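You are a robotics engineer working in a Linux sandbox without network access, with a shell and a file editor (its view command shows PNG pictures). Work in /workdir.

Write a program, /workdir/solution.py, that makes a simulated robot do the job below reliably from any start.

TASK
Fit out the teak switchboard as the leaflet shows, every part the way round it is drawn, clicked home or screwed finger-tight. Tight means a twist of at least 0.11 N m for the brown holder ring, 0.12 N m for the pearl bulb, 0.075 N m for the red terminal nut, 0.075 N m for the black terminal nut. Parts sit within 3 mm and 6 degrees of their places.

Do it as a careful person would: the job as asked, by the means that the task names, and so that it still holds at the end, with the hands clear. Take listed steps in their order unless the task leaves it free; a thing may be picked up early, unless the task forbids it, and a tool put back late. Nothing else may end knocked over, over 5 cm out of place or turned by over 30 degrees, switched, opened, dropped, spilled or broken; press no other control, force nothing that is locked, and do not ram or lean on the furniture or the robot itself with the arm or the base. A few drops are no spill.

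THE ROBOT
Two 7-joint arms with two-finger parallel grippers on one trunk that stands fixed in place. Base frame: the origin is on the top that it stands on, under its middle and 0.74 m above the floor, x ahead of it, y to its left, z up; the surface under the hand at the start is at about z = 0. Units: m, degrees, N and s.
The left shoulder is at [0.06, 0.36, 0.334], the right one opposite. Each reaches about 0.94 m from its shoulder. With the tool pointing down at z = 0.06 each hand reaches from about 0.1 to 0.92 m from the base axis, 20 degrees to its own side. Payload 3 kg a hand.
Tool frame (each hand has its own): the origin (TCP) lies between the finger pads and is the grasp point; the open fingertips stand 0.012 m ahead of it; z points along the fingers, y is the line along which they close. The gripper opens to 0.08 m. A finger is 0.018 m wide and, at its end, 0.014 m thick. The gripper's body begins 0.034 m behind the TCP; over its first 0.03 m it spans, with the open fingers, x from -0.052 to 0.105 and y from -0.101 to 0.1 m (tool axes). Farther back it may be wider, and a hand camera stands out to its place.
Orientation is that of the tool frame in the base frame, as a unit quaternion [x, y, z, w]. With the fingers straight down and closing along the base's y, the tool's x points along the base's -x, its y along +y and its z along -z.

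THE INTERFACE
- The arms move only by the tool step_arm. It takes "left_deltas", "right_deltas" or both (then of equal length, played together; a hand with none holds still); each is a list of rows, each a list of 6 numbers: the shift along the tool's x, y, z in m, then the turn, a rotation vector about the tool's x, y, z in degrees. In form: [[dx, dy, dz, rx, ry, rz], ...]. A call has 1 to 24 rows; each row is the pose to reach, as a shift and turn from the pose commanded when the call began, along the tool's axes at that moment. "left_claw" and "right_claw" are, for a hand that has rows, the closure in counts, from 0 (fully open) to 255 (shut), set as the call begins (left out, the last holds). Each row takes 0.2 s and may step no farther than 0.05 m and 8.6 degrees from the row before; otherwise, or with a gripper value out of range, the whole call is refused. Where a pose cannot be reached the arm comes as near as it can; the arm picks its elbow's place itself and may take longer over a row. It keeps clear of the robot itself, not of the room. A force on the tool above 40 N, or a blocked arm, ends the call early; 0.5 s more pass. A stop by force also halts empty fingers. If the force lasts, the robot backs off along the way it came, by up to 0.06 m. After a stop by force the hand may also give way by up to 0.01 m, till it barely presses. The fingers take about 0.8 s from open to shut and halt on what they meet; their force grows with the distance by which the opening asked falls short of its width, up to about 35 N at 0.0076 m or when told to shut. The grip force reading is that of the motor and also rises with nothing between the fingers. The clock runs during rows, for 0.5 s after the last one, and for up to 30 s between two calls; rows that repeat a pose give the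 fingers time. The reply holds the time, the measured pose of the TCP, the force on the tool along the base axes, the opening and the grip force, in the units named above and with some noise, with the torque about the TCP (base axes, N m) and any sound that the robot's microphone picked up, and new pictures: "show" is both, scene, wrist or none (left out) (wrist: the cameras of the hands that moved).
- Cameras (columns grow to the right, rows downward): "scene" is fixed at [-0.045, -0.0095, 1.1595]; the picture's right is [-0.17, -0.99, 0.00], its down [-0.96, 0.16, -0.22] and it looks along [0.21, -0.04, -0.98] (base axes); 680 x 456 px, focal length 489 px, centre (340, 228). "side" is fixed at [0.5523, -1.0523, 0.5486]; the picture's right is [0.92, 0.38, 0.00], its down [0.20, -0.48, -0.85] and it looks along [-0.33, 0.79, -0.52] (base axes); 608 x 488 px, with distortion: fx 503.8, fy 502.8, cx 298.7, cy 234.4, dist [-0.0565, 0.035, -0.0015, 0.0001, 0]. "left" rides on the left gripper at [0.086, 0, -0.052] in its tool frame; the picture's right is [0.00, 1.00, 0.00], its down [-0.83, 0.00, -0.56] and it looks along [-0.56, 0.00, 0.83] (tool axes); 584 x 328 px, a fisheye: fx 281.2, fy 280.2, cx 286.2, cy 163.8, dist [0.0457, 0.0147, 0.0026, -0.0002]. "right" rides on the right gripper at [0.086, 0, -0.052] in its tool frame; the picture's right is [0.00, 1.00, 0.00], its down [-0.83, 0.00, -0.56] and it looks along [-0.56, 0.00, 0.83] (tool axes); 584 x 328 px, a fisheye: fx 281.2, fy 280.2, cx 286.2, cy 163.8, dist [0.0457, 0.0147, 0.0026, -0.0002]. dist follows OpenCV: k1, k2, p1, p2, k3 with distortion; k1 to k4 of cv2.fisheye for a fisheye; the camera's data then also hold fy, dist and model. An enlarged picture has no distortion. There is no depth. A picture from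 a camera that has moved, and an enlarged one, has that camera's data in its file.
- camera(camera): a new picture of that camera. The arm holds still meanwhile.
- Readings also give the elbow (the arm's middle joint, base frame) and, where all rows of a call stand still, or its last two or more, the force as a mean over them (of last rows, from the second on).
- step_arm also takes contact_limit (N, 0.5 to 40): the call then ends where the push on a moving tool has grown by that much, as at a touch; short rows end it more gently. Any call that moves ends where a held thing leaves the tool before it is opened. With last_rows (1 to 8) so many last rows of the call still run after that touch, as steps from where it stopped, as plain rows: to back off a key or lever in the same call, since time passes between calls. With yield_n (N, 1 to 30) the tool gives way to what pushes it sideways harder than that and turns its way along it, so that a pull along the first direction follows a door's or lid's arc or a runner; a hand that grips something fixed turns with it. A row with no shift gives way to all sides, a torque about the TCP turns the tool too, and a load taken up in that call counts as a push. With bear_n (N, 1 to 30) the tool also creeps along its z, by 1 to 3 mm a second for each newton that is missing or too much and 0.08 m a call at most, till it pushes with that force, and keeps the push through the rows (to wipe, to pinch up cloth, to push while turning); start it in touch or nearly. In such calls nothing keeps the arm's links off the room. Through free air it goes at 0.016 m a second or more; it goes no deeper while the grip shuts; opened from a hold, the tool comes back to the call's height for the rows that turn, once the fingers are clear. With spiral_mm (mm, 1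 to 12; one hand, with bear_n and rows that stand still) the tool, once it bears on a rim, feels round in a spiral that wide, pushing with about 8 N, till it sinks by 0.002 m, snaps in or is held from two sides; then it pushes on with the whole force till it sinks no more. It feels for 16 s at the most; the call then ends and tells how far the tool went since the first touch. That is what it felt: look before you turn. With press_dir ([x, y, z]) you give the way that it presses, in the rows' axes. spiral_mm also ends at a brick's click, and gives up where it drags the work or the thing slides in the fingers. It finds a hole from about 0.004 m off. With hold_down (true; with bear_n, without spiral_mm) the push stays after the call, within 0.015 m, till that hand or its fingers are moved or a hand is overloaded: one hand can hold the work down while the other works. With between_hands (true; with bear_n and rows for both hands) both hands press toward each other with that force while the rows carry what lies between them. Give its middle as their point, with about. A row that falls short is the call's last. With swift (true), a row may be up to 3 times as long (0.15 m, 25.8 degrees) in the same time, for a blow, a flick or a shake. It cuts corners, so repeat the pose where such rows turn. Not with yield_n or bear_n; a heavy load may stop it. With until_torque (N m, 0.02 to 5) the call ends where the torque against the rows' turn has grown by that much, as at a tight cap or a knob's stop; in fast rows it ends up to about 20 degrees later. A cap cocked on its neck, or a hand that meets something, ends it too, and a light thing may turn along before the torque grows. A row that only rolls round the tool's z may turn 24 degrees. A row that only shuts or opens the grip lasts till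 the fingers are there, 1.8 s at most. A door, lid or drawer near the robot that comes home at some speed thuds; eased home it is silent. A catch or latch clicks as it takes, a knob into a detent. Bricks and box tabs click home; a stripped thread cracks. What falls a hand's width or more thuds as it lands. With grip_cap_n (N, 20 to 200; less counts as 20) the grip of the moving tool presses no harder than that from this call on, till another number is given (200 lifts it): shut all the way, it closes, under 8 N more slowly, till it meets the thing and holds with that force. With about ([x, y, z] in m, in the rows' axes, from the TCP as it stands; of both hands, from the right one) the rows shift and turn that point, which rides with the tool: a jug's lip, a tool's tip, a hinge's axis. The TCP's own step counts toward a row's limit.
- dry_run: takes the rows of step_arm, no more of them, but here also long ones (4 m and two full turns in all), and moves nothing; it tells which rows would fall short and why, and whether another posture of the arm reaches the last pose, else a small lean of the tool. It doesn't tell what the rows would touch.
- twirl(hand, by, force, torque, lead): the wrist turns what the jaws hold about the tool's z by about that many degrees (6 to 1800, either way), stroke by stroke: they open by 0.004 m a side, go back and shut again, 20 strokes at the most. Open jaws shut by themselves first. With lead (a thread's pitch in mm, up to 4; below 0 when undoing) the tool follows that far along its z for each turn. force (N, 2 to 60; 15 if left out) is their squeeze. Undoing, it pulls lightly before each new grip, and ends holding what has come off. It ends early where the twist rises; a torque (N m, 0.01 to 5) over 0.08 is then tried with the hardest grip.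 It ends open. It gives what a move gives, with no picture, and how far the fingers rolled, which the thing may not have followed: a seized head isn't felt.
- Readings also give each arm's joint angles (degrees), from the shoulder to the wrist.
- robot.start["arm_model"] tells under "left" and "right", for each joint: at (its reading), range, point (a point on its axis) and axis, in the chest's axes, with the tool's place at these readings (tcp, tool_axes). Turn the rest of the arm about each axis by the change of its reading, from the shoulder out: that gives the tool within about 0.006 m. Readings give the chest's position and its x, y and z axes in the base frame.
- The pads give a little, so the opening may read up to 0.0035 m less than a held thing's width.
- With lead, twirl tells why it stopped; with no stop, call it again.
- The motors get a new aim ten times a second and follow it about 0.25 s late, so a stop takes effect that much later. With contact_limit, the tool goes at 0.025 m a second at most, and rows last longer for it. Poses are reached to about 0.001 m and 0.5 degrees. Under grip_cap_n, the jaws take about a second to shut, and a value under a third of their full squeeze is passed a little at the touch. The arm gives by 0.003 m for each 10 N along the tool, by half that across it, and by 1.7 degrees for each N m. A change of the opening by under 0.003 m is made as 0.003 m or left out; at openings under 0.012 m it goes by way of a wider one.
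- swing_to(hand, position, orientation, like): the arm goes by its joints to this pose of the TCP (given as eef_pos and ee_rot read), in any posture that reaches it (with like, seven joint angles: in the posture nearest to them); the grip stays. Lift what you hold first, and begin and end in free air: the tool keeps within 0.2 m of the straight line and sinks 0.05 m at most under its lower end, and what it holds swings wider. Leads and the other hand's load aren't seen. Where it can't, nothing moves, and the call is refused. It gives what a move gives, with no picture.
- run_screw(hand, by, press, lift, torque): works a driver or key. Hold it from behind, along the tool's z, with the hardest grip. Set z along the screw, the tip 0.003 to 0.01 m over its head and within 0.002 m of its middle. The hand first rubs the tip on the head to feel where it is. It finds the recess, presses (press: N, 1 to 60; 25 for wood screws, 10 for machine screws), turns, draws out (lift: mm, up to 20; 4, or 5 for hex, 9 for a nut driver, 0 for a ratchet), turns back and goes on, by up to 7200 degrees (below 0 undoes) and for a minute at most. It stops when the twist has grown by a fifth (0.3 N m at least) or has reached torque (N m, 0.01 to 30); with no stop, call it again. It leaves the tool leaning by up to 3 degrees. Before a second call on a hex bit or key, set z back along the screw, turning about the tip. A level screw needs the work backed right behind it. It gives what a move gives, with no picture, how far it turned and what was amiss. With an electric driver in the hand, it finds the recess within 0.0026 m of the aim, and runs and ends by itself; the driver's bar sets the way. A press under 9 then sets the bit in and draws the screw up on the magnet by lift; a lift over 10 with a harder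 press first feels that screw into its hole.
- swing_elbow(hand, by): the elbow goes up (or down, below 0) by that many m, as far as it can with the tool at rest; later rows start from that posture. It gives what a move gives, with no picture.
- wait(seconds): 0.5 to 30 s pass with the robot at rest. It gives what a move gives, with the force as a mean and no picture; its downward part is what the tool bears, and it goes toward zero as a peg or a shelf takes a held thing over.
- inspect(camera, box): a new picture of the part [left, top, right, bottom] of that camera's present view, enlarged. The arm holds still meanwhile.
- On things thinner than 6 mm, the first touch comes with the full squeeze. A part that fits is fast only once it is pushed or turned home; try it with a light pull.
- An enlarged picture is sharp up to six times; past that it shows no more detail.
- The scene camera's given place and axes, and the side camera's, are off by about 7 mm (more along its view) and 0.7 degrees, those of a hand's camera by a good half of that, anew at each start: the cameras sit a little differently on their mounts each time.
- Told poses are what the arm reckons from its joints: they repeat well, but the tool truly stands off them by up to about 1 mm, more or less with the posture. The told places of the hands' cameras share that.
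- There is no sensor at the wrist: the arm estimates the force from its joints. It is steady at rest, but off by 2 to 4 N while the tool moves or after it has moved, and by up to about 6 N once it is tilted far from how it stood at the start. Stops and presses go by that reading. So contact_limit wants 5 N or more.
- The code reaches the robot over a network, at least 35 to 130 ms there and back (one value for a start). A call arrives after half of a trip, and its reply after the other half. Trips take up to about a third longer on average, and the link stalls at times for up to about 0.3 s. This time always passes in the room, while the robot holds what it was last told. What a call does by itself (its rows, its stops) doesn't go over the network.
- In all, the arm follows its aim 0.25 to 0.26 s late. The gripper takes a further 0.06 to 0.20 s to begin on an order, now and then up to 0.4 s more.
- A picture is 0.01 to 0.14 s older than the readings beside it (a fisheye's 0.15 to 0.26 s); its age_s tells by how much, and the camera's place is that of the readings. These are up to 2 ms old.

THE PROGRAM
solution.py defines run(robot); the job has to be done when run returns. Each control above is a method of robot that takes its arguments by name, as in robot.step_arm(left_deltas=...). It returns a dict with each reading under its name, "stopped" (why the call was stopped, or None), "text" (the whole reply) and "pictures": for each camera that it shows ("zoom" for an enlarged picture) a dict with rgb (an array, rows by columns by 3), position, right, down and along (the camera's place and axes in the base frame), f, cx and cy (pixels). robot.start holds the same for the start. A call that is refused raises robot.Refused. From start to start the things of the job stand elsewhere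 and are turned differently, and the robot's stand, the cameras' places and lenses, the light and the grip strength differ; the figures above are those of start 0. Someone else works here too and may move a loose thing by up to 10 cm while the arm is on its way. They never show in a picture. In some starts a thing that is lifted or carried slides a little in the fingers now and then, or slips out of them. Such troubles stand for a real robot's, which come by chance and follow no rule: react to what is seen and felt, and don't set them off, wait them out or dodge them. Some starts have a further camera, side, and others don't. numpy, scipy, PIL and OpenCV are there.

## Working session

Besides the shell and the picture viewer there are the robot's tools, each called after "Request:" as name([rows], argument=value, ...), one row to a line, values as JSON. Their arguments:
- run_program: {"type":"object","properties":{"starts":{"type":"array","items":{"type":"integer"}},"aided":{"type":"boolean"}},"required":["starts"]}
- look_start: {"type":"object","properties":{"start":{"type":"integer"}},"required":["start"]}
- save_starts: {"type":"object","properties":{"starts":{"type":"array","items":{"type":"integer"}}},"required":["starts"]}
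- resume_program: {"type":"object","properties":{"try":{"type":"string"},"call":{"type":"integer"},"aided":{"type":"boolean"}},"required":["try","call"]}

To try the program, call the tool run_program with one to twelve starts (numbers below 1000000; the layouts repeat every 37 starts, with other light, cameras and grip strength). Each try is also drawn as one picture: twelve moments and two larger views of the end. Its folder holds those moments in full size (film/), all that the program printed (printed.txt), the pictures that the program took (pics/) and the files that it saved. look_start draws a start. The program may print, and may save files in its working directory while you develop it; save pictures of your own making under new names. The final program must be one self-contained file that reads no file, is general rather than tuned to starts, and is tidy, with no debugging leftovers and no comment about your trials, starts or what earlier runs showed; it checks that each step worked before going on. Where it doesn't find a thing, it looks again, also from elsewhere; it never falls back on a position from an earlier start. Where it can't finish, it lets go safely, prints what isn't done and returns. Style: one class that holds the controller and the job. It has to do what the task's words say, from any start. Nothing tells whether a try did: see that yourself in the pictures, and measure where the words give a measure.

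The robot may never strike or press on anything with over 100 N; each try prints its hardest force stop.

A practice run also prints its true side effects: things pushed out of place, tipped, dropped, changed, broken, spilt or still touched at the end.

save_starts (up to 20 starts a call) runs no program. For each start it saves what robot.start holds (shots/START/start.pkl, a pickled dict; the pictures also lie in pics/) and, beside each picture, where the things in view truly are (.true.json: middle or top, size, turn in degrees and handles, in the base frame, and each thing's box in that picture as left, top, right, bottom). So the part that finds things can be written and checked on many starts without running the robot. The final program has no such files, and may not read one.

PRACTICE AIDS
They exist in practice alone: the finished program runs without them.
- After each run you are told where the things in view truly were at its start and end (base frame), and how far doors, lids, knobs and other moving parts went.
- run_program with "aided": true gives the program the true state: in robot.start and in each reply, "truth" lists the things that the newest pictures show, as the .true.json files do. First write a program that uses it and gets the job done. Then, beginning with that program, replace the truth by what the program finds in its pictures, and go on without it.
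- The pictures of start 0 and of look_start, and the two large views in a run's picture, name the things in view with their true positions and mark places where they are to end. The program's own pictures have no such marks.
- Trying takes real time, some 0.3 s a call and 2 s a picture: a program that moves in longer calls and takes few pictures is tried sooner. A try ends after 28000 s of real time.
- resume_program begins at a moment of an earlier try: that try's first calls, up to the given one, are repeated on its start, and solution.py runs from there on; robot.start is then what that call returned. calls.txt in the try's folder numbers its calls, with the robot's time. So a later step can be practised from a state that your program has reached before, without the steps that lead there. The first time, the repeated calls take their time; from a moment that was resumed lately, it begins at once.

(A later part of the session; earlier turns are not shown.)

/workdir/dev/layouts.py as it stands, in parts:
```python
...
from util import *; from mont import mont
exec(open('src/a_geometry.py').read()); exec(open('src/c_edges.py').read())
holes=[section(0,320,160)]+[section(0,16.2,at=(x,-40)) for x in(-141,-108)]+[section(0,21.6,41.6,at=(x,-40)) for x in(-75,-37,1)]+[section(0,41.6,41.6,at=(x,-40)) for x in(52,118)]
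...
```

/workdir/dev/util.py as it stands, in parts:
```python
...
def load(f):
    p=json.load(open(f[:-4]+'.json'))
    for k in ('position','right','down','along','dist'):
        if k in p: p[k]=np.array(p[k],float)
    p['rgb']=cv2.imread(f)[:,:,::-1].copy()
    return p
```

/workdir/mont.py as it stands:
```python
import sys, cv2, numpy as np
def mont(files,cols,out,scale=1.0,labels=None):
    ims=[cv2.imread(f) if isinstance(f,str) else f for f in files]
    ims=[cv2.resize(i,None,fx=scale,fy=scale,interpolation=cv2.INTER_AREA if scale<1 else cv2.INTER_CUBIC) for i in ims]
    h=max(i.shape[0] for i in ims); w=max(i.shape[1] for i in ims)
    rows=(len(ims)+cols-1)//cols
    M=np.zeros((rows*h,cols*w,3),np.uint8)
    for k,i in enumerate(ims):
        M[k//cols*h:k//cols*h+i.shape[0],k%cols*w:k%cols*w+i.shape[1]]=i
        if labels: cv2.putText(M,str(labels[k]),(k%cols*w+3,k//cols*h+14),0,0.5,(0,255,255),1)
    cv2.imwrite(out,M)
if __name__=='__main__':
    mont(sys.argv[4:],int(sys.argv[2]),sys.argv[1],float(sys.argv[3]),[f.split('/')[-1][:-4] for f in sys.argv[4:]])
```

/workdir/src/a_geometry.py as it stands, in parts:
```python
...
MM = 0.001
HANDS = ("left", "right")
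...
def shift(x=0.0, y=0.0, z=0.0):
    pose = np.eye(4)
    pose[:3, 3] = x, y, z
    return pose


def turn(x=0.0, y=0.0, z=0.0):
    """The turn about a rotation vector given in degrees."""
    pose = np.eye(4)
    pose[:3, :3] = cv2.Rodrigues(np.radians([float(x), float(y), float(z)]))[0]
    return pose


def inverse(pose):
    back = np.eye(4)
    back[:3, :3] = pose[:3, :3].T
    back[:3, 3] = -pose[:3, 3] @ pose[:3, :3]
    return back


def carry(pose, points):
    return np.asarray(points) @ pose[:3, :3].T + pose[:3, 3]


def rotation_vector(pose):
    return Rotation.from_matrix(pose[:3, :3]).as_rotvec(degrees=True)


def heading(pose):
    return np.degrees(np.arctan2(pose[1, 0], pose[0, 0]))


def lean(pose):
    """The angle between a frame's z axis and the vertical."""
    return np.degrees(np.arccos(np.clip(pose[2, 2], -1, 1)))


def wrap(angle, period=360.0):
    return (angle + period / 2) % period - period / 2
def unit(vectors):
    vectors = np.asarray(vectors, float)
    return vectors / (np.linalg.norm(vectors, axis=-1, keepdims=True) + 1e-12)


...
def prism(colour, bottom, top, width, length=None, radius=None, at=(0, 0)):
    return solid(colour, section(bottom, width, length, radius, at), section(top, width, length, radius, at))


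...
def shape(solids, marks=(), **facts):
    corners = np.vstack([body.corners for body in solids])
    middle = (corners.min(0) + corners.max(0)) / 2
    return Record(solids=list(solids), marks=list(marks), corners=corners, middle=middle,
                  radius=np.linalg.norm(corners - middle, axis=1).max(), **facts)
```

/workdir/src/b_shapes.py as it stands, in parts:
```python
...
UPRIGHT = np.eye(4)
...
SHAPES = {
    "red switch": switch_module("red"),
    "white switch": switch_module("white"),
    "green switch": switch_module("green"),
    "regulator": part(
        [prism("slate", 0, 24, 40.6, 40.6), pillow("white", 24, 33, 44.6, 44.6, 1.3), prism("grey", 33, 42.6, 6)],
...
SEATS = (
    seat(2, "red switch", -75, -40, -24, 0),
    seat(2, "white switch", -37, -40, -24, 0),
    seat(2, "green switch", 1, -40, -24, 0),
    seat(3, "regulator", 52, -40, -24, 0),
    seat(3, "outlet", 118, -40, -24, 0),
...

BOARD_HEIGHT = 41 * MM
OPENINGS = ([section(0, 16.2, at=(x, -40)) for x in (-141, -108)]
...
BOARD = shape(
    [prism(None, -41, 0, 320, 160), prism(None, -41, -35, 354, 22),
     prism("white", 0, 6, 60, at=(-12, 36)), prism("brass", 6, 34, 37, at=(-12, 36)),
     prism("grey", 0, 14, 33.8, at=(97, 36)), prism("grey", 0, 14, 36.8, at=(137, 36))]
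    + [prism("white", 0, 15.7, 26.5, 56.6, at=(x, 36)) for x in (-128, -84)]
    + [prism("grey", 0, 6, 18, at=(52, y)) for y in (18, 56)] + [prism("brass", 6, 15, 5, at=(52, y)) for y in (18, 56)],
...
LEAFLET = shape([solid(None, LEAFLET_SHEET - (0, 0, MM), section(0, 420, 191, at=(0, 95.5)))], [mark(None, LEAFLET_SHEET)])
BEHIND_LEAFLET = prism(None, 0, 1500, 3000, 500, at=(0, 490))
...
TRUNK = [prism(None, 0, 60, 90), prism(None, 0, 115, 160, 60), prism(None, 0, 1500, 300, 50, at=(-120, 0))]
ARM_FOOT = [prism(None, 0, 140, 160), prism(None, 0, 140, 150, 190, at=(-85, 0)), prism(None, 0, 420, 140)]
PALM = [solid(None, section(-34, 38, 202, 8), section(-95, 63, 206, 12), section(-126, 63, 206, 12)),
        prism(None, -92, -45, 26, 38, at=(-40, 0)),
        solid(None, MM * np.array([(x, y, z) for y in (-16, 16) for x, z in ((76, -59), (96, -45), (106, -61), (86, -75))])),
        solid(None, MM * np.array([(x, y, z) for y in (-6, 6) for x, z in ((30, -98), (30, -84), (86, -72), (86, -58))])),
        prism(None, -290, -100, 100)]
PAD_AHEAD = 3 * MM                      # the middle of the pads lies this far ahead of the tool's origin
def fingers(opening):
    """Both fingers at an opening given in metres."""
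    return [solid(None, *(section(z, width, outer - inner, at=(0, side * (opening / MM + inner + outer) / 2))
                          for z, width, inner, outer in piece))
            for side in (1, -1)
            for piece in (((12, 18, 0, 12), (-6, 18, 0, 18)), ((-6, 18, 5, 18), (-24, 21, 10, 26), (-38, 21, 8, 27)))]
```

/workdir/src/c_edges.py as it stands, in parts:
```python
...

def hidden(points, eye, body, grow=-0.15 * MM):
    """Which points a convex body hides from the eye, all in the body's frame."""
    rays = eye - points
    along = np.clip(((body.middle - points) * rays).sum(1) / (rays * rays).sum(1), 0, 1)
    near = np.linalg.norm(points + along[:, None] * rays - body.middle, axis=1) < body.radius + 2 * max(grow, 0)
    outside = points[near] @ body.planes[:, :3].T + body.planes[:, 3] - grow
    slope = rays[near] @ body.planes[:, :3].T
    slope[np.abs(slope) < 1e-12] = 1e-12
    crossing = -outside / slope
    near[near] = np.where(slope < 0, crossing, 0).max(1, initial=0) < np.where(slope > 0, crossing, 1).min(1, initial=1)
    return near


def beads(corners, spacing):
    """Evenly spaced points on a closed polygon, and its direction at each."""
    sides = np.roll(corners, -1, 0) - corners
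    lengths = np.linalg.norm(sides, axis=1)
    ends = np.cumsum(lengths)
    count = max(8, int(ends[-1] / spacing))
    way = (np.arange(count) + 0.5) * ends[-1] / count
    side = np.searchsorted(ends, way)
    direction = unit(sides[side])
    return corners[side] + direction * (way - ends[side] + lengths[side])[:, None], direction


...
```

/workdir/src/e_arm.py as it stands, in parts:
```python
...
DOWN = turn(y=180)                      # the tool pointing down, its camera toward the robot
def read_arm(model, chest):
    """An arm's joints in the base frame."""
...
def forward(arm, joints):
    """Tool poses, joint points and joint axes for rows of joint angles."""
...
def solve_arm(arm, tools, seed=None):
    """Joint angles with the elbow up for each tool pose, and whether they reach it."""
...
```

```bash
cd /workdir; for s in 6 43 80 117 154 191 228; do echo "== $s"; grep -E "TEXT|claw 0|seat|REFUSED|stopped|swung" runs/010_start$s/log.txt | grep -v "^  \[.*force on the tool changed" | sed -E 's/(left|right)_//g; s/wrist_torque: [^|]*\| //; s/mean force: [^|]*\| //; s/the force on the tool changed.*got/CL/; s/swung(.{24}).*/swung\1/; s/head pan[^|]*//' | cut -c1-420; done; grep -h "real" runs/010_start*/log.txt | awk '{r[$1]+=$3; s[$1]+=$5; n[$1]++} END{for(k in r) print k,n[k],r[k],s[k]}'
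```

```text
== 6
right swung [ 0.25  -0.689  0.38 ] 
left swung [0.51  0.239 0.173] [ T
claw 0 0.0217 36.9 [0.2, 1.2, 0.8]
seat z 0.07400000000000001 mouth 0.09000000000000001
left swung [0.416 0.154 0.18 ] [ T
TEXT time_s: 18.3 | eef_pos: [0.4161, 0.1534, 0.089] | wrist_force: [0.0, 0.9, -0.3] | grip_width: 0.0217 | gripper_force: 36.9 | stopped in row 3 (left hand): CL
TEXT time_s: 21.0 | eef_pos: [0.415, 0.1542, 0.0781] | wrist_force: [-6.3, 2.7, 15.4] | grip_width: 0.0217 | gripper_force: 37.5
TEXT time_s: 23.7 | eef_pos: [0.4162, 0.1542, 0.0717] | wrist_force: [-8.3, 4.8, 25.8] | grip_width: 0.0217 | gripper_force: 37.4 | heard: snap
TEXT time_s: 25.7 | eef_pos: [0.4162, 0.1543, 0.0718] | wrist_force: [0.9, 0.1, -5.7] | grip_width: 0.0217 | gripper_force: 37.2
left swung [0.506 0.498 0.177] [ T
claw 0 0.0437 37.1 [-0.4, 0.3, 1.0]
seat z 0.0538 mouth 0.07780000000000001
left swung [0.341 0.107 0.168] [ T
TEXT time_s: 48.0 | eef_pos: [0.3401, 0.1078, 0.0713] | wrist_force: [-0.4, -0.2, 1.0] | grip_width: 0.0437 | gripper_force: 36.5 | stopped in row 5 (left hand): CL
  [step_arm real 5.7 sim 3.7] stopped in row 3 (left hand): it sank and bears again, or is held from two sides; the commanded pose is now the measured one
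TEXT time_s: 51.7 | eef_pos: [0.3401, 0.1078, 0.0547] | wrist_force: [-1.0, 1.4, 1.4] | grip_width: 0.0437 | gripper_force: 37.6 | the left tool went since the first touch: [-0.0003, 0.0001, -0.0149] | heard: snap | stopped in row 3 (left hand): it sank and bears again, or is held from two sides; the commanded pose is now the measured one
TEXT time_s: 53.6 | eef_pos: [0.3402, 0.1077, 0.0546] | wrist_force: [-7.3, 6.6, 27.0] | grip_width: 0.0437 | gripper_force: 37.2
TEXT time_s: 55.6 | eef_pos: [0.3401, 0.1078, 0.0547] | wrist_force: [0.1, -0.3, -5.6] | grip_width: 0.0437 | gripper_force: 37.1
left swung [0.541 0.315 0.177] [ T
claw 0 0.0 27.0 [-0.2, 0.8, 0.5]
seat z 0.0538 mouth 0.07780000000000001
left swung [0.342 0.148 0.168] [ T
TEXT time_s: 79.5 | eef_pos: [0.3417, 0.1479, 0.0545] | wrist_force: [-0.1, 1.0, 0.8] | grip_width: 0.0 | gripper_force: 26.7 | stopped in row 9 (left hand): CL
  [step_arm real 4.5 sim 6.4] stopped in row 3 (left hand): the force on the tool passed its limit at 40 N (the readings are from after the stop); the commanded pose is now the measured one
TEXT time_s: 85.9 | eef_pos: [0.3418, 0.1529, 0.0544] | wrist_force: [-0.6, 0.5, 2.1] | grip_width: 0.0046 | gripper_force: 0.0 | the left tool went since the first touch: [0.0001, 0.0047, 0.0] | stops so far: 1, the hardest at 40 N | stopped in row 3 (left hand): the force on the tool passed its limit at 40 N (the readings are from after the stop); the commanded pose is now the measured one
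TEXT time_s: 87.9 | eef_pos: [0.3417, 0.1526, 0.0543] | wrist_force: [-6.6, 4.1, 27.1] | grip_width: 0.0 | gripper_force: 0.0 | stops so far: 1, the hardest at 40 N
== 43
right swung [ 0.25  -0.689  0.38 ] 
left swung [ 0.229 -0.203  0.181] 
claw 0 0.0262 34.1 [0.2, 0.8, 1.9]
seat z 0.082 mouth 0.096
left swung [ 0.416 -0.027  0.186] 
TEXT time_s: 20.8 | eef_pos: [0.4169, -0.0272, 0.0913] | wrist_force: [-0.9, 0.1, 0.0] | grip_width: 0.0262 | gripper_force: 33.6 | stopped in row 5 (left hand): CL
TEXT time_s: 23.6 | eef_pos: [0.4166, -0.0275, 0.0871] | wrist_force: [-2.2, 2.7, 14.2] | grip_width: 0.0262 | gripper_force: 34.3
TEXT time_s: 26.4 | eef_pos: [0.4169, -0.0279, 0.0829] | wrist_force: [-5.7, 6.6, 27.3] | grip_width: 0.0262 | gripper_force: 34.7 | heard: snap
TEXT time_s: 28.4 | eef_pos: [0.4168, -0.0277, 0.083] | wrist_force: [0.9, -1.0, 3.0] | grip_width: 0.0262 | gripper_force: 34.3
left swung [0.393 0.488 0.176] [ T
claw 0 0.0194 34.0 [0.1, 0.9, 0.7]
seat z 0.0538 mouth 0.07680000000000001
left swung [0.342 0.178 0.167] [ T
TEXT time_s: 49.0 | eef_pos: [0.342, 0.1783, 0.0779] | wrist_force: [-1.7, 0.2, 0.3] | grip_width: 0.0194 | gripper_force: 34.9 | stopped in row 3 (left hand): CL
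  [step_arm real 5.7 sim 5.0] stopped in row 3 (left hand): it sank and bears again, or is held from two sides; the commanded pose is now the measured one
TEXT time_s: 54.0 | eef_pos: [0.3403, 0.1781, 0.0545] | wrist_force: [-1.0, 1.7, 3.0] | grip_width: 0.0194 | gripper_force: 34.1 | the left tool went since the first touch: [-0.002, -0.0002, -0.0234] | heard: snap | stopped in row 3 (left hand): it sank and bears again, or is held from two sides; the commanded pose is now the measured one
TEXT time_s: 56.0 | eef_pos: [0.3403, 0.1781, 0.0544] | wrist_force: [-7.0, 5.2, 27.5] | grip_width: 0.0194 | gripper_force: 33.8
== 80
right swung [ 0.25  -0.689  0.38 ] 
left swung [0.284 0.49  0.154] [Fa
claw 0 0.0481 37.8 [2.1, 0.0, 1.7]
seat z 0.0605 mouth 0.0885
REFUSED it found no way there; nothing moved [[ 38.  -1.   0. 146.  -0.  35.  38.]] [ True]
TEXT time_s: 19.7 | eef_pos: [0.3074, 0.4281, 0.1452] | wrist_force: [-1.1, 0.1, 0.7] | grip_width: 0.0481 | gripper_force: 38.0 | left hand out of reach, approached as far as the arm can: row 1 (row 1: the arm would meet the robot's body; short by 0.004 m and 0.0 degrees)
TEXT time_s: 44.4 | eef_pos: [0.3088, 0.4303, 0.1396] | wrist_force: [1.9, -1.5, 1.0] | grip_width: 0.0 | gripper_force: 29.2 | heard: thud | fingers rolled: 120.0 | strokes: 2 | stopped: the grip shut on nothing
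== 117
right swung [ 0.25  -0.689  0.38 ] 
REFUSED it found no way there; nothing moved [[ 76.  42.  -0.  80.  -0.  58. -70.]] [ True]
claw 0 0.0438 44.4 [-0.1, 0.1, 0.4]
seat z 0.0538 mouth 0.07780000000000001
left swung [0.34  0.018 0.168] [ T
TEXT time_s: 26.2 | eef_pos: [0.3401, 0.0188, 0.0617] | wrist_force: [0.6, -0.4, -1.6] | grip_width: 0.0438 | gripper_force: 44.1 | | stopped in row 8 (left hand): CL
TEXT time_s: 28.9 | eef_pos: [0.3401, 0.0184, 0.0553] | wrist_force: [-5.2, 1.3, 14.0] | grip_width: 0.0438 | gripper_force: 43.7 | | heard: snap
TEXT time_s: 31.8 | eef_pos: [0.34, 0.0182, 0.055] | wrist_force: [-7.4, 6.3, 27.7] | grip_width: 0.0438 | gripper_force: 43.9 | 
left swung [0.172 0.    0.154] [ T
claw 0 0.023 43.8 [-1.6, -0.9, -0.9]
seat z 0.0645 mouth 0.07350000000000001
left swung [0.34  0.018 0.164] [ T
TEXT time_s: 52.0 | eef_pos: [0.3396, 0.0179, 0.0733] | wrist_force: [0.5, -0.6, 1.2] | grip_width: 0.023 | gripper_force: 43.8 | | stopped in row 3 (left hand): CL
TEXT time_s: 54.8 | eef_pos: [0.3401, 0.0181, 0.0726] | wrist_force: [-0.3, 3.8, 13.5] | grip_width: 0.023 | gripper_force: 44.0 | 
TEXT time_s: 57.6 | eef_pos: [0.3402, 0.0181, 0.0636] | wrist_force: [-4.4, 8.3, 28.3] | grip_width: 0.023 | gripper_force: 44.5 | | heard: snap
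TEXT time_s: 59.5 | eef_pos: [0.3401, 0.0182, 0.0637] | wrist_force: [3.4, -1.0, -1.6] | grip_width: 0.023 | gripper_force: 43.9 | 
== 154
left swung [0.25  0.689 0.38 ] [ T
right swung [ 0.413 -0.329  0.177] 
claw 0 0.0437 33.7 [0.2, 1.0, 0.9]
seat z 0.0538 mouth 0.07780000000000001
right swung [ 0.34  -0.048  0.168] 
TEXT time_s: 24.3 | eef_pos: [0.3392, -0.0477, 0.0629] | wrist_force: [0.1, 0.8, -1.0] | grip_width: 0.0437 | gripper_force: 33.5 | stopped in row 7 (right hand): CL
TEXT time_s: 27.9 | eef_pos: [0.3391, -0.0474, 0.0547] | wrist_force: [-9.3, -3.1, 27.4] | grip_width: 0.0437 | gripper_force: 33.8 | heard: snap
right swung [ 0.398 -0.398  0.165] 
claw 0 0.0395 33.2 [-2.5, 1.1, -0.8]
TEXT time_s: 48.7 | eef_pos: [0.37, -0.2446, 0.0396] | wrist_force: [-0.7, -0.8, 0.4] | grip_width: 0.0395 | gripper_force: 33.9 | stopped in row 9 (right hand): CL
right swung [ 0.37  -0.24   0.141] 
claw 0 0.0395 33.6 [0.4, -0.3, -0.6]
seat z 0.06659999999999999 mouth 0.086
right swung [ 0.34  -0.048  0.176] 
TEXT time_s: 68.7 | eef_pos: [0.3395, -0.0471, 0.0795] | wrist_force: [0.8, 0.9, -0.9] | grip_width: 0.0395 | gripper_force: 34.2 | stopped in row 5 (right hand): CL
TEXT time_s: 71.5 | eef_pos: [0.3394, -0.0471, 0.072] | wrist_force: [-4.5, -1.4, 14.2] | grip_width: 0.0395 | gripper_force: 34.2
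TEXT time_s: 74.3 | eef_pos: [0.3396, -0.047, 0.067] | wrist_force: [-8.0, -4.8, 26.5] | grip_width: 0.0395 | gripper_force: 33.5 | heard: snap
TEXT time_s: 77.1 | eef_pos: [0.3397, -0.047, 0.067] | wrist_force: [-8.0, -4.7, 26.0] | grip_width: 0.0395 | gripper_force: 34.5
== 191
right swung [ 0.25  -0.689  0.38 ] 
left swung [ 0.229 -0.203  0.181] 
claw 0 0.0 19.7 [0.1, 1.9, 1.7]
seat z 0.082 mouth 0.096
left swung [ 0.416 -0.027  0.186] 
TEXT time_s: 20.1 | eef_pos: [0.4157, -0.0258, 0.0732] | wrist_force: [-0.8, 1.1, 0.4] | grip_width: 0.0 | gripper_force: 20.1
TEXT time_s: 22.7 | eef_pos: [0.4153, -0.0254, 0.0683] | wrist_force: [-6.2, 5.2, 15.2] | grip_width: 0.0 | gripper_force: 19.6
TEXT time_s: 25.3 | eef_pos: [0.4153, -0.0254, 0.0683] | wrist_force: [-9.7, 9.1, 27.4] | grip_width: 0.0 | gripper_force: 20.0
TEXT time_s: 27.1 | eef_pos: [0.4154, -0.0254, 0.0684] | wrist_force: [-2.7, 0.7, 3.4] | grip_width: 0.0 | gripper_force: 20.1
  [step_arm real 1.1 sim 1.4] stopped in row 1 (left hand): the force on the tool passed its limit at 40 N (the readings are from after the stop); the commanded pose is now the measured one
== 228
right swung [ 0.25  -0.689  0.38 ] 
REFUSED it found no way there; nothing moved [[ 76.  42.   0.  80.   0.  58. -70.]] [ True]
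claw 0 0.0437 34.7 [0.0, -0.3, -0.1]
seat z 0.0538 mouth 0.07780000000000001
left swung [0.34  0.018 0.168] [ T
TEXT time_s: 22.9 | eef_pos: [0.34, 0.0189, 0.0689] | wrist_force: [0.7, 0.7, -1.0] | grip_width: 0.0437 | gripper_force: 35.0 | stopped in row 5 (left hand): CL
TEXT time_s: 25.7 | eef_pos: [0.34, 0.0185, 0.0559] | wrist_force: [-0.1, 4.5, 13.9] | grip_width: 0.0437 | gripper_force: 35.3
TEXT time_s: 28.4 | eef_pos: [0.3402, 0.0186, 0.0548] | wrist_force: [-2.0, 7.2, 25.6] | grip_width: 0.0437 | gripper_force: 35.0 | heard: snap
left swung [0.172 0.    0.154] [ T
claw 0 0.0 26.4 [0.2, 0.7, 0.4]
seat z 0.0645 mouth 0.07350000000000001
left swung [0.34  0.018 0.164] [ T
TEXT time_s: 48.9 | eef_pos: [0.3392, 0.019, 0.0731] | wrist_force: [-0.2, -0.1, 0.9] | grip_width: 0.0 | gripper_force: 26.5 | stopped in row 3 (left hand): CL
TEXT time_s: 51.6 | eef_pos: [0.3392, 0.019, 0.0729] | wrist_force: [-3.2, 3.8, 14.3] | grip_width: 0.0 | gripper_force: 27.5
TEXT time_s: 54.3 | eef_pos: [0.3392, 0.019, 0.0728] | wrist_force: [-6.6, 7.8, 27.8] | grip_width: 0.0 | gripper_force: 26.8
TEXT time_s: 56.3 | eef_pos: [0.3396, 0.0182, 0.0739] | wrist_force: [-0.3, 0.5, -0.4] | grip_width: 0.0 | gripper_force: 27.3
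[inspect 95 177.3 0
[camera 7 6.4 0
[step_arm 183 368.8 314.3
[swing_to 31 94.7 90.4
[twirl 1 23.3 24.7
```

```bash
cd /workdir
python3 mont.py v/a.png 6 0.4 $(ls runs/010_start6/pics/*zoom.png | head -6) $(ls runs/010_start154/pics/*zoom.png | tail -13 | head -12) $(ls runs/010_start117/pics/*zoom.png | tail -6); cat runs/010_start6/pics/$(ls runs/010_start6/pics | grep zoom.json | head -1); python3 - <<'EOF'
import pickle,json,numpy as np
B=pickle.load(open('/workdir/dev/boards.pkl','rb'))
P=[]
for s in range(37):
    for t in json.load(open(f'/workdir/shots/{s}/pics/000_scene.true.json'))['things']:
        d=np.array(t['centre'])-B[s][:3,3]; P.append((-d[1],d[0]))
        if t['tilt']>2 and not('tester' in t['name'] and t['tilt']==90): print(s,t)
P=np.array(P); print(P.min(0),P.max(0))
S=[pickle.load(open(f'/workdir/shots/{s}/start.pkl','rb')) for s in range(40)]
for h in('left','right'):
    p=np.array([s[h+'_eef_pos'] for s in S]); print(p.min(0),p.max(0))
print([(k,round(B[k][0,3],2),max(S[k]['left_eef_pos'][0],S[k]['right_eef_pos'][0])) for k in(10,13,20,23,24)])
EOF
```

```text
{"position": [0.435, 0.195, 0.0838], "right": [-0.5018, 0.865, 0.0029], "down": [0.715, 0.4128, 0.5643], "along": [0.4869, 0.2852, -0.8257], "f": 840.6, "cx": 278.8, "cy": 202.6, "age_s": 0.201}3 {'name': 'yellow plug-in tester', 'centre': [0.313, -0.161, 0.022], 'size': [0.04, 0.04, 0.044], 'yaw': 55.0, 'tilt': 44, 'foot_top_z': [-0.01, 0.053], 'box': [432, 240, 450, 256]}
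32 {'name': 'yellow plug-in tester', 'centre': [0.44, -0.272, 0.019], 'size': [0.04, 0.04, 0.044], 'yaw': -168.0, 'tilt': 13, 'foot_top_z': [-0.007, 0.045], 'box': [412, 134, 430, 153]}
[-0.48905825 -0.3183239 ] [0.50367311 0.30601746]
[ 0.4064 -0.0498  0.2682] [0.6721 0.5289 0.378 ]
[ 0.3884 -0.5332  0.2702] [0.6387 0.1038 0.3741]
[(10, np.float64(0.33), 0.6192), (13, np.float64(0.34), 0.5588), (20, np.float64(0.33), 0.5305), (23, np.float64(0.28), 0.5154), (24, np.float64(0.33), 0.6303)]
```

View /workdir/v/a.png

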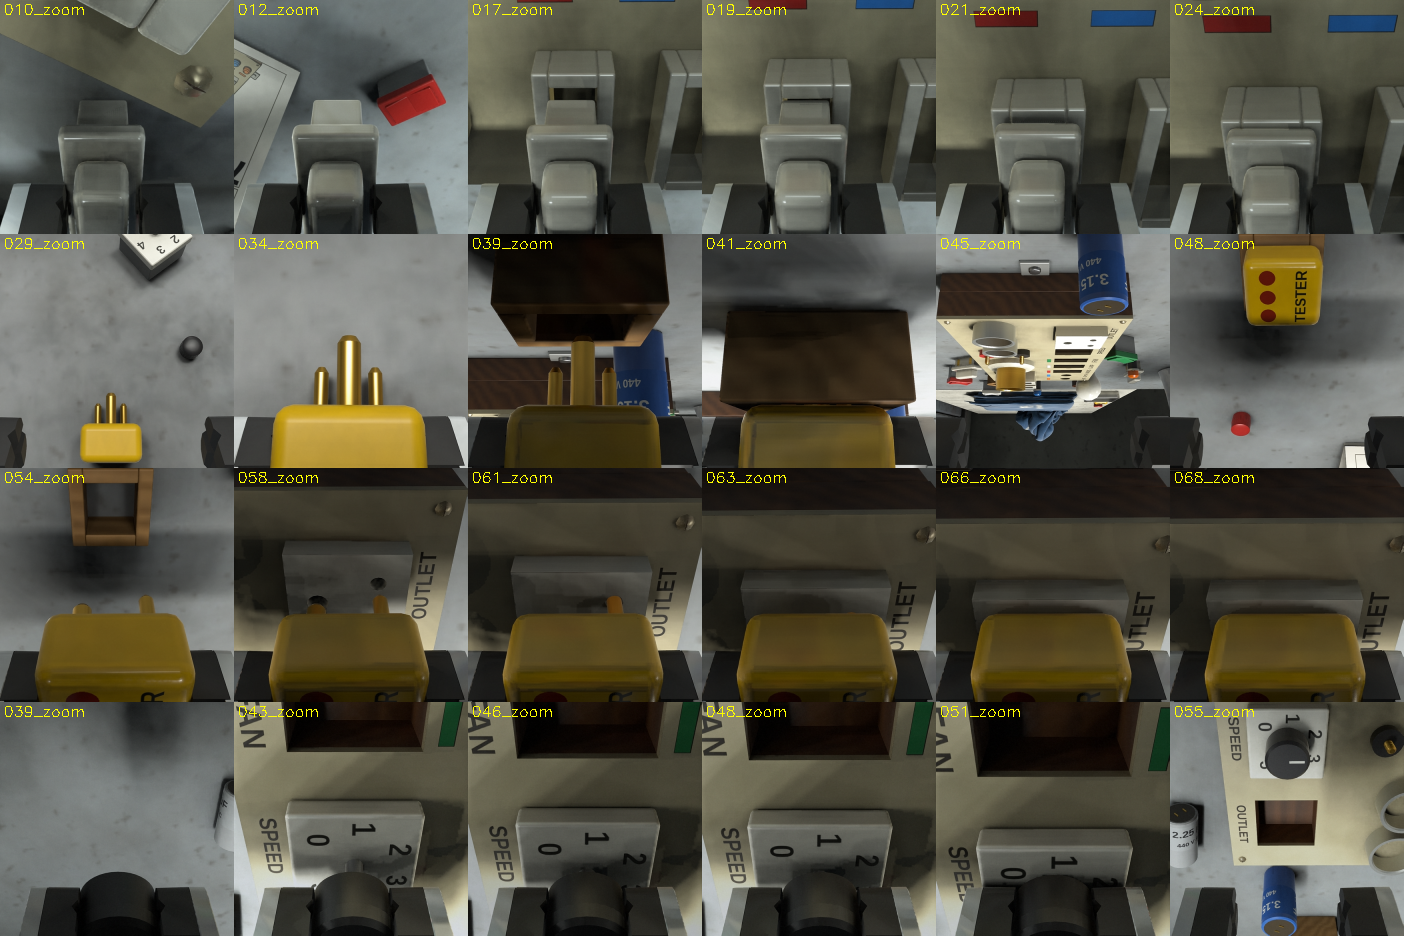

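```bash
cd /workdir && python3 - <<'EOF'
s=open('src/c_edges.py').read()
old=s[s.index("def hidden("):s.index("def beads(")]
s=s.replace(old,'''def hidden(points, eye, body, grow=-0.15 * MM):
    """Which points a convex body hides from the eye, all in the body's frame."""
    rays = eye - points
    along = np.clip(((body.middle - points) * rays).sum(1) / (rays * rays).sum(1), 0, 1)
    near = np.linalg.norm(points + along[:, None] * rays - body.middle, axis=1) < body.radius + 2 * max(grow, 0)
    if near.any():
        enter, leave = pierce(points[near], rays[near], body, grow)
        near[near] = enter < leave
    return near


''')
open('src/c_edges.py','w').write(s)
s=open('src/a_geometry.py').read()
s+='''

def pierce(starts, rays, body, grow=0.0):
    """The shares of their length at which rays enter and leave a convex body; a miss leaves first."""
    outside = starts @ body.planes[:, :3].T + body.planes[:, 3] - grow
    slope = rays @ body.planes[:, :3].T
    slope[np.abs(slope) < 1e-12] = 1e-12
    crossing = -outside / slope
    return np.where(slope < 0, crossing, 0).max(1, initial=0), np.where(slope > 0, crossing, 1).min(1, initial=1)
'''
s=s.replace('''def carry(pose, points):
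    return np.asarray(points) @ pose[:3, :3].T + pose[:3, 3]
''','''def carry(pose, points):
    return np.asarray(points) @ pose[:3, :3].T + pose[:3, 3]


def carry_each(poses, points):
    return points @ poses[:, :3, :3].transpose(0, 2, 1) + poses[:, None, :3, 3]


def apart(pose, other):
    """The distance and the angle between two poses."""
    cosine = ((pose[..., :3, :3] * other[..., :3, :3]).sum((-1, -2)) - 1) / 2
    return np.linalg.norm(pose[..., :3, 3] - other[..., :3, 3], axis=-1), np.degrees(np.arccos(np.clip(cosine, -1, 1)))


def close(pose, other, distance, angle):
    gap, swing = apart(pose, other)
    return gap < distance and swing < angle
''')
open('src/a_geometry.py','w').write(s)
s=open('src/b_shapes.py').read()
s=s.replace("BOARD_HEIGHT = 41 * MM","BOARD_HEIGHT = 41.8 * MM").replace("prism(None, -41, 0, 320, 160), prism(None, -41, -35, 354, 22)","prism(None, -42, 0, 320, 160), prism(None, -42, -36, 354, 22)")
open('src/b_shapes.py','w').write(s)
EOF
cat > src/f_room.py <<'EOF'
# ---------------------------------------------------------------- room for the hands

CELL = 2 * MM
MAP_CORNER, MAP_CELLS = np.array([-0.4, -1.1]), np.array([800, 1100])
MARGINS = (1, 3, 6, 11)                 # in cells
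BALL = unit([spot for spot in itertools.product((-1, 0, 1), (-1, 0, 1), (-1, 0)) if any(spot)])


def cell_of(points):
    return np.clip(((points[..., :2] - MAP_CORNER) / CELL).astype(int), 0, MAP_CELLS - 1)


def pile_up(relief, solids, pose):
    """Raise a map of heights to the tops of some bodies."""
    back = inverse(pose)
    for body in solids:
        corners = carry(pose, body.corners)
        (top, left), (bottom, right) = cell_of(corners.min(0)), cell_of(corners.max(0)) + 1
        spots = MAP_CORNER + CELL * (np.mgrid[top:bottom, left:right].reshape(2, -1).T + 0.5)
        enter, leave = pierce(carry(back, np.column_stack([spots, np.full(len(spots), 2)])), -2 * back[:3, 2], body)
        window = relief[top:bottom, left:right]
        window[:] = np.maximum(window, np.where(enter < leave, 2 - 2 * enter, 0).reshape(window.shape))


def widen(relief):
    """The map with everything on it grown sideways by each of the margins."""
    layers = []
    for cells in range(1, MARGINS[-1] + 1):
        relief = cv2.dilate(relief, cv2.getStructuringElement(cv2.MORPH_CROSS if cells % 2 else cv2.MORPH_RECT, (3, 3)))
        if cells in MARGINS:
            layers.append(relief)
    return np.stack(layers, -1)


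def headroom(layers, points):
    """For rows of points, how far the lowest lies above each layer of the map."""
    cells = cell_of(points)
    return (points[..., 2:].astype(np.float32) - layers[cells[..., 0], cells[..., 1]]).min(-2)


def skin(solids, spacing):
    """Points spread over the surfaces of some bodies."""
    points = []
    for body in solids:
        low, high = body.corners.min(0), body.corners.max(0)
        grid = np.array(list(itertools.product(*map(np.linspace, low, high, 2 + ((high - low) // spacing).astype(int)))))
        rays = grid[((grid == low) | (grid == high)).any(1)] - body.middle
        points.append(body.middle + rays * pierce(body.middle, rays, body)[1][:, None])
    return np.vstack(points)


PALM_SKIN = np.vstack([skin(PALM[:-1], 12 * MM), skin(PALM[-1:], 25 * MM)])


def arm_skin(arm, joints, tools):
    """Points on the palm, the wrist and the forearm for rows of postures."""
    _, points, axes = forward(arm, joints)
    elbow, wrist, side = points[:, 3], points[:, 5], 0.06 * axes[:, 5]
    centres = np.stack([wrist + side, wrist - side, wrist, 0.75 * wrist + 0.25 * elbow, (wrist + elbow) / 2], 1)
    balls = (centres[:, :, None] + 0.06 * BALL).reshape(len(tools), centres.shape[1] * len(BALL), 3)
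    return np.concatenate([carry_each(tools, PALM_SKIN), balls], 1)


def slack(arm, joints):
    """How many degrees postures keep from where the arm would begin to swing its elbow aside."""
    reserve = np.array([(20, 20), (10, 10), (20, 20), (30, 3), (20, 20), (8, 20), (29, 29)])
    return np.minimum(joints - arm.limits[:, 0] - reserve[:, 0], arm.limits[:, 1] - reserve[:, 1] - joints).min(1)


def between(start, goal, shares):
    """Poses on the straight way from one pose to another."""
    swing = rotation_vector(inverse(start) @ goal)
    return np.array([shift(*share * (goal - start)[:3, 3]) @ start @ turn(*share * swing) for share in shares])


def paced(poses, stride):
    """As many of the closely spaced poses of a way as make rows of at most one stride."""
    distances, angles = apart(poses[:-1], poses[1:])
    way = np.r_[0, np.cumsum(np.maximum(distances / stride, angles / 7.5) + 1e-6)]
    places = np.interp(np.linspace(0, way[-1], int(way[-1] + 0.98) + 1)[1:], way, np.arange(len(poses)) - 1e-9)
    return [between(poses[int(place)], poses[int(place) + 1], [place % 1])[0] for place in places]
EOF
cat > dev/collect.py <<'EOF'
import os, time, sys, pickle, signal, traceback
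MOUNT = shift(0.086, 0, -0.052) @ turn(y=-34.25) @ turn(z=90)
HOVER=0.1
class Hitch(Exception): pass
class C:
    def __init__(self, robot):
        self.robot=robot; self.readings=robot.start; self.log=[]; self.truth={}
        self.arms={h:read_arm(robot.start['arm_model'][h],np.array(robot.start['chest position'])) for h in HANDS}
        relief=np.zeros(MAP_CELLS,np.float32)
        pile_up(relief,TRUNK,UPRIGHT)
        for a in self.arms.values(): pile_up(relief,ARM_FOOT,shift(*a.shoulder[:2]))
        self.relief=relief; self.layers=widen(relief)
    def call(self,control,**k):
        r=getattr(self.robot,control)(**k)
        if 'time_s' in r and 'left_eef_pos' in r: self.readings=r
        if r['stopped'] or 'reach' in r['text']: print(control,r['stopped'],r['text'].split('\n')[-1][:200])
        return r
    def tool(self,hand):
        pose=shift(*self.readings[hand+'_eef_pos']); pose[:3,:3]=Rotation.from_quat(self.readings[hand+'_ee_rot']).as_matrix(); return pose
    def follow(self,hand,poses,**options):
        poses=[*poses,poses[-1]]
        for first in range(0,len(poses),23):
            back=inverse(self.tool(hand)); piece=poses[first:first+23]
            rows=[[*map(float,(back@p)[:3,3]),*map(float,rotation_vector(back@p))] for p in piece]
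            r=self.call('step_arm',**{hand+'_deltas':rows},**options)
            if r['stopped']: return r
            if not close(self.tool(hand),piece[-1],.012,3): raise Hitch('short')
        return r
    def slide(self,hand,goal,stride=.04,**k): return self.follow(hand,paced(np.array([self.tool(hand),goal]),stride) or [goal],**k)
    def travel(self,hand,goal,floor=0):
        arm,start=self.arms[hand],self.tool(hand)
        for level in max(floor,min(start[2,3],goal[2,3]))+np.arange(0,.36,.03):
            ends=np.array([shift(z=max(0,level-p[2,3]))@p for p in(start,goal)])
            q0,_=solve_arm(arm,ends[0],self.readings[hand+'_joint angles']); q1,ok=solve_arm(arm,ends[1])
            joints=q0+np.linspace(0,1,40)[:,None]*(q1-q0)
            way=forward(arm,joints)[0]; way[:,2,3]=np.linspace(*ends[:,2,3],40); way[[0,-1]]=ends
            pts=np.concatenate([arm_skin(arm,joints,way),carry_each(way,skin(fingers(.08),.012))],1)
            if ok[0] and headroom(self.layers,pts)[:,-1].min()>.025:
                r=self.follow(hand,paced(np.array([start,ends[0]]),.04)+paced(way,.044)+paced(np.array([ends[1],goal]),.04) or [goal])
                print(hand,goal[:3,3].round(2),q1[0].round(),self.readings[hand+'_joint angles'],self.readings['time_s']); return r
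        raise Hitch('no way')
    def look(self,hand,point,radius,tag):
        lens=self.robot.start['pictures'][hand]
        ray=carry(inverse(self.tool(hand)@MOUNT),point)
        middle=np.array([lens['cx'],lens['cy']])+lens['f']*unit(ray[:2])*np.arccos(unit(ray)[2])
        half=lens['f']*np.arctan(radius/np.linalg.norm(ray))
        size=np.array(lens['rgb'].shape[1::-1]); middle=np.clip(middle,8,size-8); half=np.minimum(half,np.minimum(middle,size-middle))
        box=[int(b) for b in np.r_[middle-half,middle+half]]
        r=self.call('inspect',camera=hand,box=box); p=r['pictures']['zoom']
        self.log.append(dict(tag=tag,hand=hand,picture=p,truth=r.get('truth'),tool=self.tool(hand),opening=self.readings[hand+'_grip_width'],box=box))
        return r
    def lookout(self,hand,azimuth,radius,tilt):
        arm=self.arms[hand]
        return shift(*arm.shoulder[:2],.38)@turn(z=np.sign(arm.shoulder[1])*azimuth)@shift(radius)@turn(y=tilt)@DOWN
    def ok(self,hand,T,opening=.08):
        q,ok=solve_arm(self.arms[hand],T)
        return ok[0] and slack(self.arms[hand],q)[0]>0 and headroom(self.layers,np.concatenate([arm_skin(self.arms[hand],q,T[None]),carry_each(T[None],skin(fingers(opening),.005))],1))[0,-1]>.008
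    def claw(self,h,mm,**k):
        return self.call('step_arm',**{h+'_deltas':[[0]*6],h+'_claw':int(np.clip(round(255-mm*255/80.5),0,255))},**k)
LOOKOUTS=((-65,.33,26),(-42,.47,12),(-8,.47,12),(0,.33,26),(30,.47,12),(65,.33,26))
SIGHT=turn(y=-26)[:3,2]
NAMES={'red switch module':'red switch','white switch module':'white switch','green switch module':'green switch','speed regulator':'regulator','black regulator knob':'knob','three-pin outlet module':'outlet','yellow plug-in tester':'tester','orange pilot light':'orange pilot light','blue pilot light':'blue pilot light','porcelain fuse carrier':'fuse carrier','brown holder ring':'holder ring','pearl bulb':'bulb','red terminal nut':'red nut','black terminal nut':'black nut','grey test capacitor':'grey capacitor'}
def vantage(point,distance,yaw,tilt):
    return shift(*point)@turn(z=yaw)@turn(y=tilt)@DOWN@shift(*-(MOUNT[:3,3]+distance*SIGHT))
def survey(c,n):
    c.travel('right',c.lookout('right',*LOOKOUTS[-1]),.36)
    truth={}
    B=pickle.load(open('/workdir/dev/boards.pkl','rb'))[n%37]; B=shift(*B[:2,3],BOARD_HEIGHT)@turn(z=-90)
    for h,order in(('left',LOOKOUTS),('right',LOOKOUTS[::-1])):
        for L in order:
            T=c.lookout(h,*L); c.travel(h,T,.36); r=c.look(h,carry(T,MOUNT[:3,3]+SIGHT),.6,'survey')
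            for t in r['truth']: truth[t['name'],round(t['centre'][0],2)]=t
    pile_up(c.relief,BOARD.solids,B)
    for dx in(-.05,.05): pile_up(c.relief,LEAFLET.solids+[BEHIND_LEAFLET],B@shift(dx,.18,-.042))
    for t in truth.values(): pile_up(c.relief,[prism(None,0,t['centre'][2]*2000,50)],shift(*t['centre'][:2]))
    c.layers=widen(c.relief)
    things=list(truth.values()); rng=np.random.default_rng(n); rng.shuffle(things); things.sort(key=lambda t:not 2<t['tilt']<88)
    for h in('right','left'):
        d=B[:3,3]-c.arms[h].shoulder; az=np.degrees(np.arctan2(d[1],d[0]))
        for q7,tilt in((50,15),(-20,26),(-90,5),(-160,0)):
            T=vantage(B[:3,3],.27,az-c.arms[h].sense*q7,tilt)
            if not c.ok(h,T): print('cal skip',h,q7); continue
            c.travel(h,T); c.look(h,B[:3,3],.15,'board')
        k=0
        for t in list(things):
            d=np.array(t['centre'])-c.arms[h].shoulder; az=np.degrees(np.arctan2(d[1],d[0]))
            if np.hypot(*d[:2])>.65: continue
            T=shift(*t['centre'][:2],max(.07,2*t['centre'][2]+.027))@turn(z=az-c.arms[h].sense*rng.uniform(-130,40))@DOWN
            if k<3 and c.ok(h,T) and c.ok(h,shift(z=.07)@T):
                k+=1; things.remove(t)
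                c.travel(h,shift(z=.07)@T); c.look(h,t['centre'],.18,'wide '+NAMES[t['name']]); c.look(h,t['centre'],.05,'hover '+NAMES[t['name']])
                c.slide(h,T,.02); c.look(h,t['centre'],.045,'low '+NAMES[t['name']])
        c.travel(h,c.lookout(h,*LOOKOUTS[-1]))
    print(c.robot.dry_run(left_deltas=[[0,0,.1,0,0,0],[0.3,0,.1,0,0,0]]))
    c.call('camera',camera='scene')
def thread(c,n):
    BO=shift(0.3796,0.0705,BOARD_HEIGHT)@turn(z=-90)
    jobs={43:[('right','red terminal nut',12),('right','black terminal nut',12)],154:[('right','red terminal nut',12)],117:[('left','pearl bulb',50.8)],80:[('left','brown holder ring',12)]}[n]
    h=jobs[0][0]; o='left' if h=='right' else 'right'
    c.travel(o,c.lookout(o,*LOOKOUTS[-1]),.36)
    def tell(r): print(' | '.join(l for l in r['text'].split('\n') if not any(w in l for w in('elbow','chest','ee_rot',o+'_','mean','gripper_force'))))
    def tr(name):
        r=c.look(h,carry(c.tool(h),(0,0,.03)),.06,name); return [t for t in r['truth'] if t['name']==name]
    P={'red terminal nut':(0.522,-0.275),'black terminal nut':(0.3287,-0.328),'pearl bulb':(0.298,0.248),'brown holder ring':(0.284,0.49)}
    for h,name,height in jobs:
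        kind=NAMES[name]; w=SHAPES[kind].holds[0].width/MM; xy=P[name]
        def pick(T):
            c.travel(h,shift(z=.1)@T,.2); c.claw(h,w+14); c.slide(h,shift(z=.03)@T); c.slide(h,T,.01,contact_limit=10); c.claw(h,0); print('grip',c.readings[h+'_grip_width']); c.slide(h,shift(z=.1)@T)
        if h=='left':
            d=np.array(xy)-c.arms[h].shoulder[:2]; az=np.degrees(np.arctan2(d[1],d[0]))
            G=shift(z=height*MM+(.002 if 'ring' in name else 0))@turn(y=20)@DOWN@shift(z=-PAD_AHEAD)
            pick(shift(*xy)@turn(z=az)@G)
            xy=(0.4696,0.4005) if 'bulb' in name else(0.39,0.36)
            T=shift(*xy)@turn(z=0)@G; c.travel(h,shift(z=.04)@T,.15); tell(c.slide(h,shift(z=-.004)@T,.005,contact_limit=6)); c.claw(h,w+14); c.slide(h,shift(z=.1)@T)
            t=tr(name); print(t); xy=t[0]['centre'][:2]
        G=shift(z=height*MM+PAD_AHEAD)@DOWN
        pick(shift(*xy)@G)
        st=[x for x in SEATS if x.kind==kind][0]
        T=shift(*(BO@st.pose)[:3,3])@turn(z=90 if h=='right' else -90)@G
        c.travel(h,shift(z=st.depth+.005)@T,.2); c.slide(h,shift(z=st.depth+.004)@T); tr(name)
        tell(c.slide(h,T,.004,contact_limit=6)); print(tr(name))
        ladder={43:[.12,.12],154:[.06,.08,.11,.15,.2,.26,.33,.42,.55],117:[.08,.12,.16,.2,.26,.33,.42,.55,.7],80:[.08,.12,.16,.2,.26,.33,.42,.55,.7]}[n]
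        lead={'bulb':3.6,'holder ring':2.0}.get(kind,0.8)
        for tq in ladder:
            for i in range(3):
                r=c.call('twirl',hand=h,by=1440 if tq==ladder[0] else 90,force=15,torque=tq,lead=lead); print('TQ',tq); tell(r); print([(t['centre'],t['yaw'],t['tilt']) for t in tr(name)])
                if r['stopped'] or tq!=ladder[0]: break
            if 'crack' in r['text']: break
        c.slide(h,shift(z=.1)@c.tool(h)); tr(name)
def run(robot):
    n=int(os.getcwd().split('start')[-1])
    out=sys.stdout; sys.stdout=open('log.txt','w',buffering=1)
    c=C(robot); t0=time.time(); call=c.call
    def guarded(*a,**k):
        if time.time()-t0>520: raise Hitch('watchdog')
        return call(*a,**k)
    c.call=guarded
    try: (thread if n in(43,80,117,154) else survey)(c,n)
    except Exception: traceback.print_exc(file=sys.stdout)
    finally:
        pickle.dump(c.log,open('log.pkl','wb')); print('real',time.time()-t0); sys.stdout=out
EOF
cat src/a_geometry.py src/b_shapes.py src/e_arm.py src/f_room.py dev/collect.py > solution.py
cat > dev/fake.py <<'EOF'
# kinematic stand-in for a smoke test
import pickle,numpy as np
from scipy.spatial.transform import Rotation as R
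class Fake:
    class Refused(Exception): pass
    def __init__(s,n):
        import json
        s.start=pickle.load(open(f'/workdir/shots/{n%37}/start.pkl','rb')); s.st=dict(s.start); s.st['text']=''
        s.truth=json.load(open(f'/workdir/shots/{n%37}/pics/000_scene.true.json'))['things']
    def step_arm(s,**k):
        for h in('left','right'):
            rows=k.get(h+'_deltas')
            if rows:
                rows=np.array([[0]*6]+rows); assert len(rows)<=25
                assert np.linalg.norm(np.diff(rows[:,:3],axis=0),axis=1).max()<=.05
                r=R.from_rotvec(rows[:,3:],degrees=True); assert np.degrees((r[:-1].inv()*r[1:]).magnitude()).max()<=8.6
                r0=R.from_quat(s.st[h+'_ee_rot']); s.st=dict(s.st)
                s.st[h+'_eef_pos']=list(s.st[h+'_eef_pos']+r0.apply(rows[-1,:3])); s.st[h+'_ee_rot']=list((r0*r[-1]).as_quat()); s.st['time_s']+=.2*len(rows)+.5
        return s.st
    def twirl(s,**k): return s.st
    def dry_run(s,**k): return {}
    def camera(s,**k): return dict(stopped=None,text='')
    def inspect(s,camera,box):
        assert 0<=box[0]<box[2]<=584 and 0<=box[1]<box[3]<=328,box
        return dict(stopped=None,text='',pictures={'zoom':None},truth=s.truth)
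EOF
for n in 23 3 80; do mkdir -p /tmp/start$n; (cd /tmp/start$n; timeout 100 python3 -c "
import sys; sys.path[:0]=['/workdir','/workdir/dev']
import solution,fake; solution.run(fake.Fake($n))"; grep -c . log.txt; grep skip log.txt; tail -4 log.txt | cut -c1-200); done
```

```text
30
left [0.46 0.2  0.14] [ 22.   1.  -0. 152.  -0.  28.  16.] [33.5, 4.7, 3.6, 114.9, -0.4, 60.4, 37.4] 84.20000000000002
left [0.2  0.66 0.38] [-65. -23.   0. 133.  -0.  96.   0.] [33.5, 4.7, 3.6, 114.9, -0.4, 60.4, 37.4] 90.20000000000002
{}
real 1.545064926147461
31
left [0.53 0.56 0.14] [-23.   6.   0. 134.   0.  40.   1.] [-27.0, -23.3, 1.8, 149.6, 0.9, 53.7, -25.9] 101.90000000000003
left [0.2  0.66 0.38] [-65. -23.  -0. 133.   0.  96.   0.] [-27.0, -23.3, 1.8, 149.6, 0.9, 53.7, -25.9] 106.90000000000003
{}
real 1.677577018737793
32
TQ 0.7

[([0.284, 0.49, 0.008], 175.0, 0)]
real 0.33966922760009766
```

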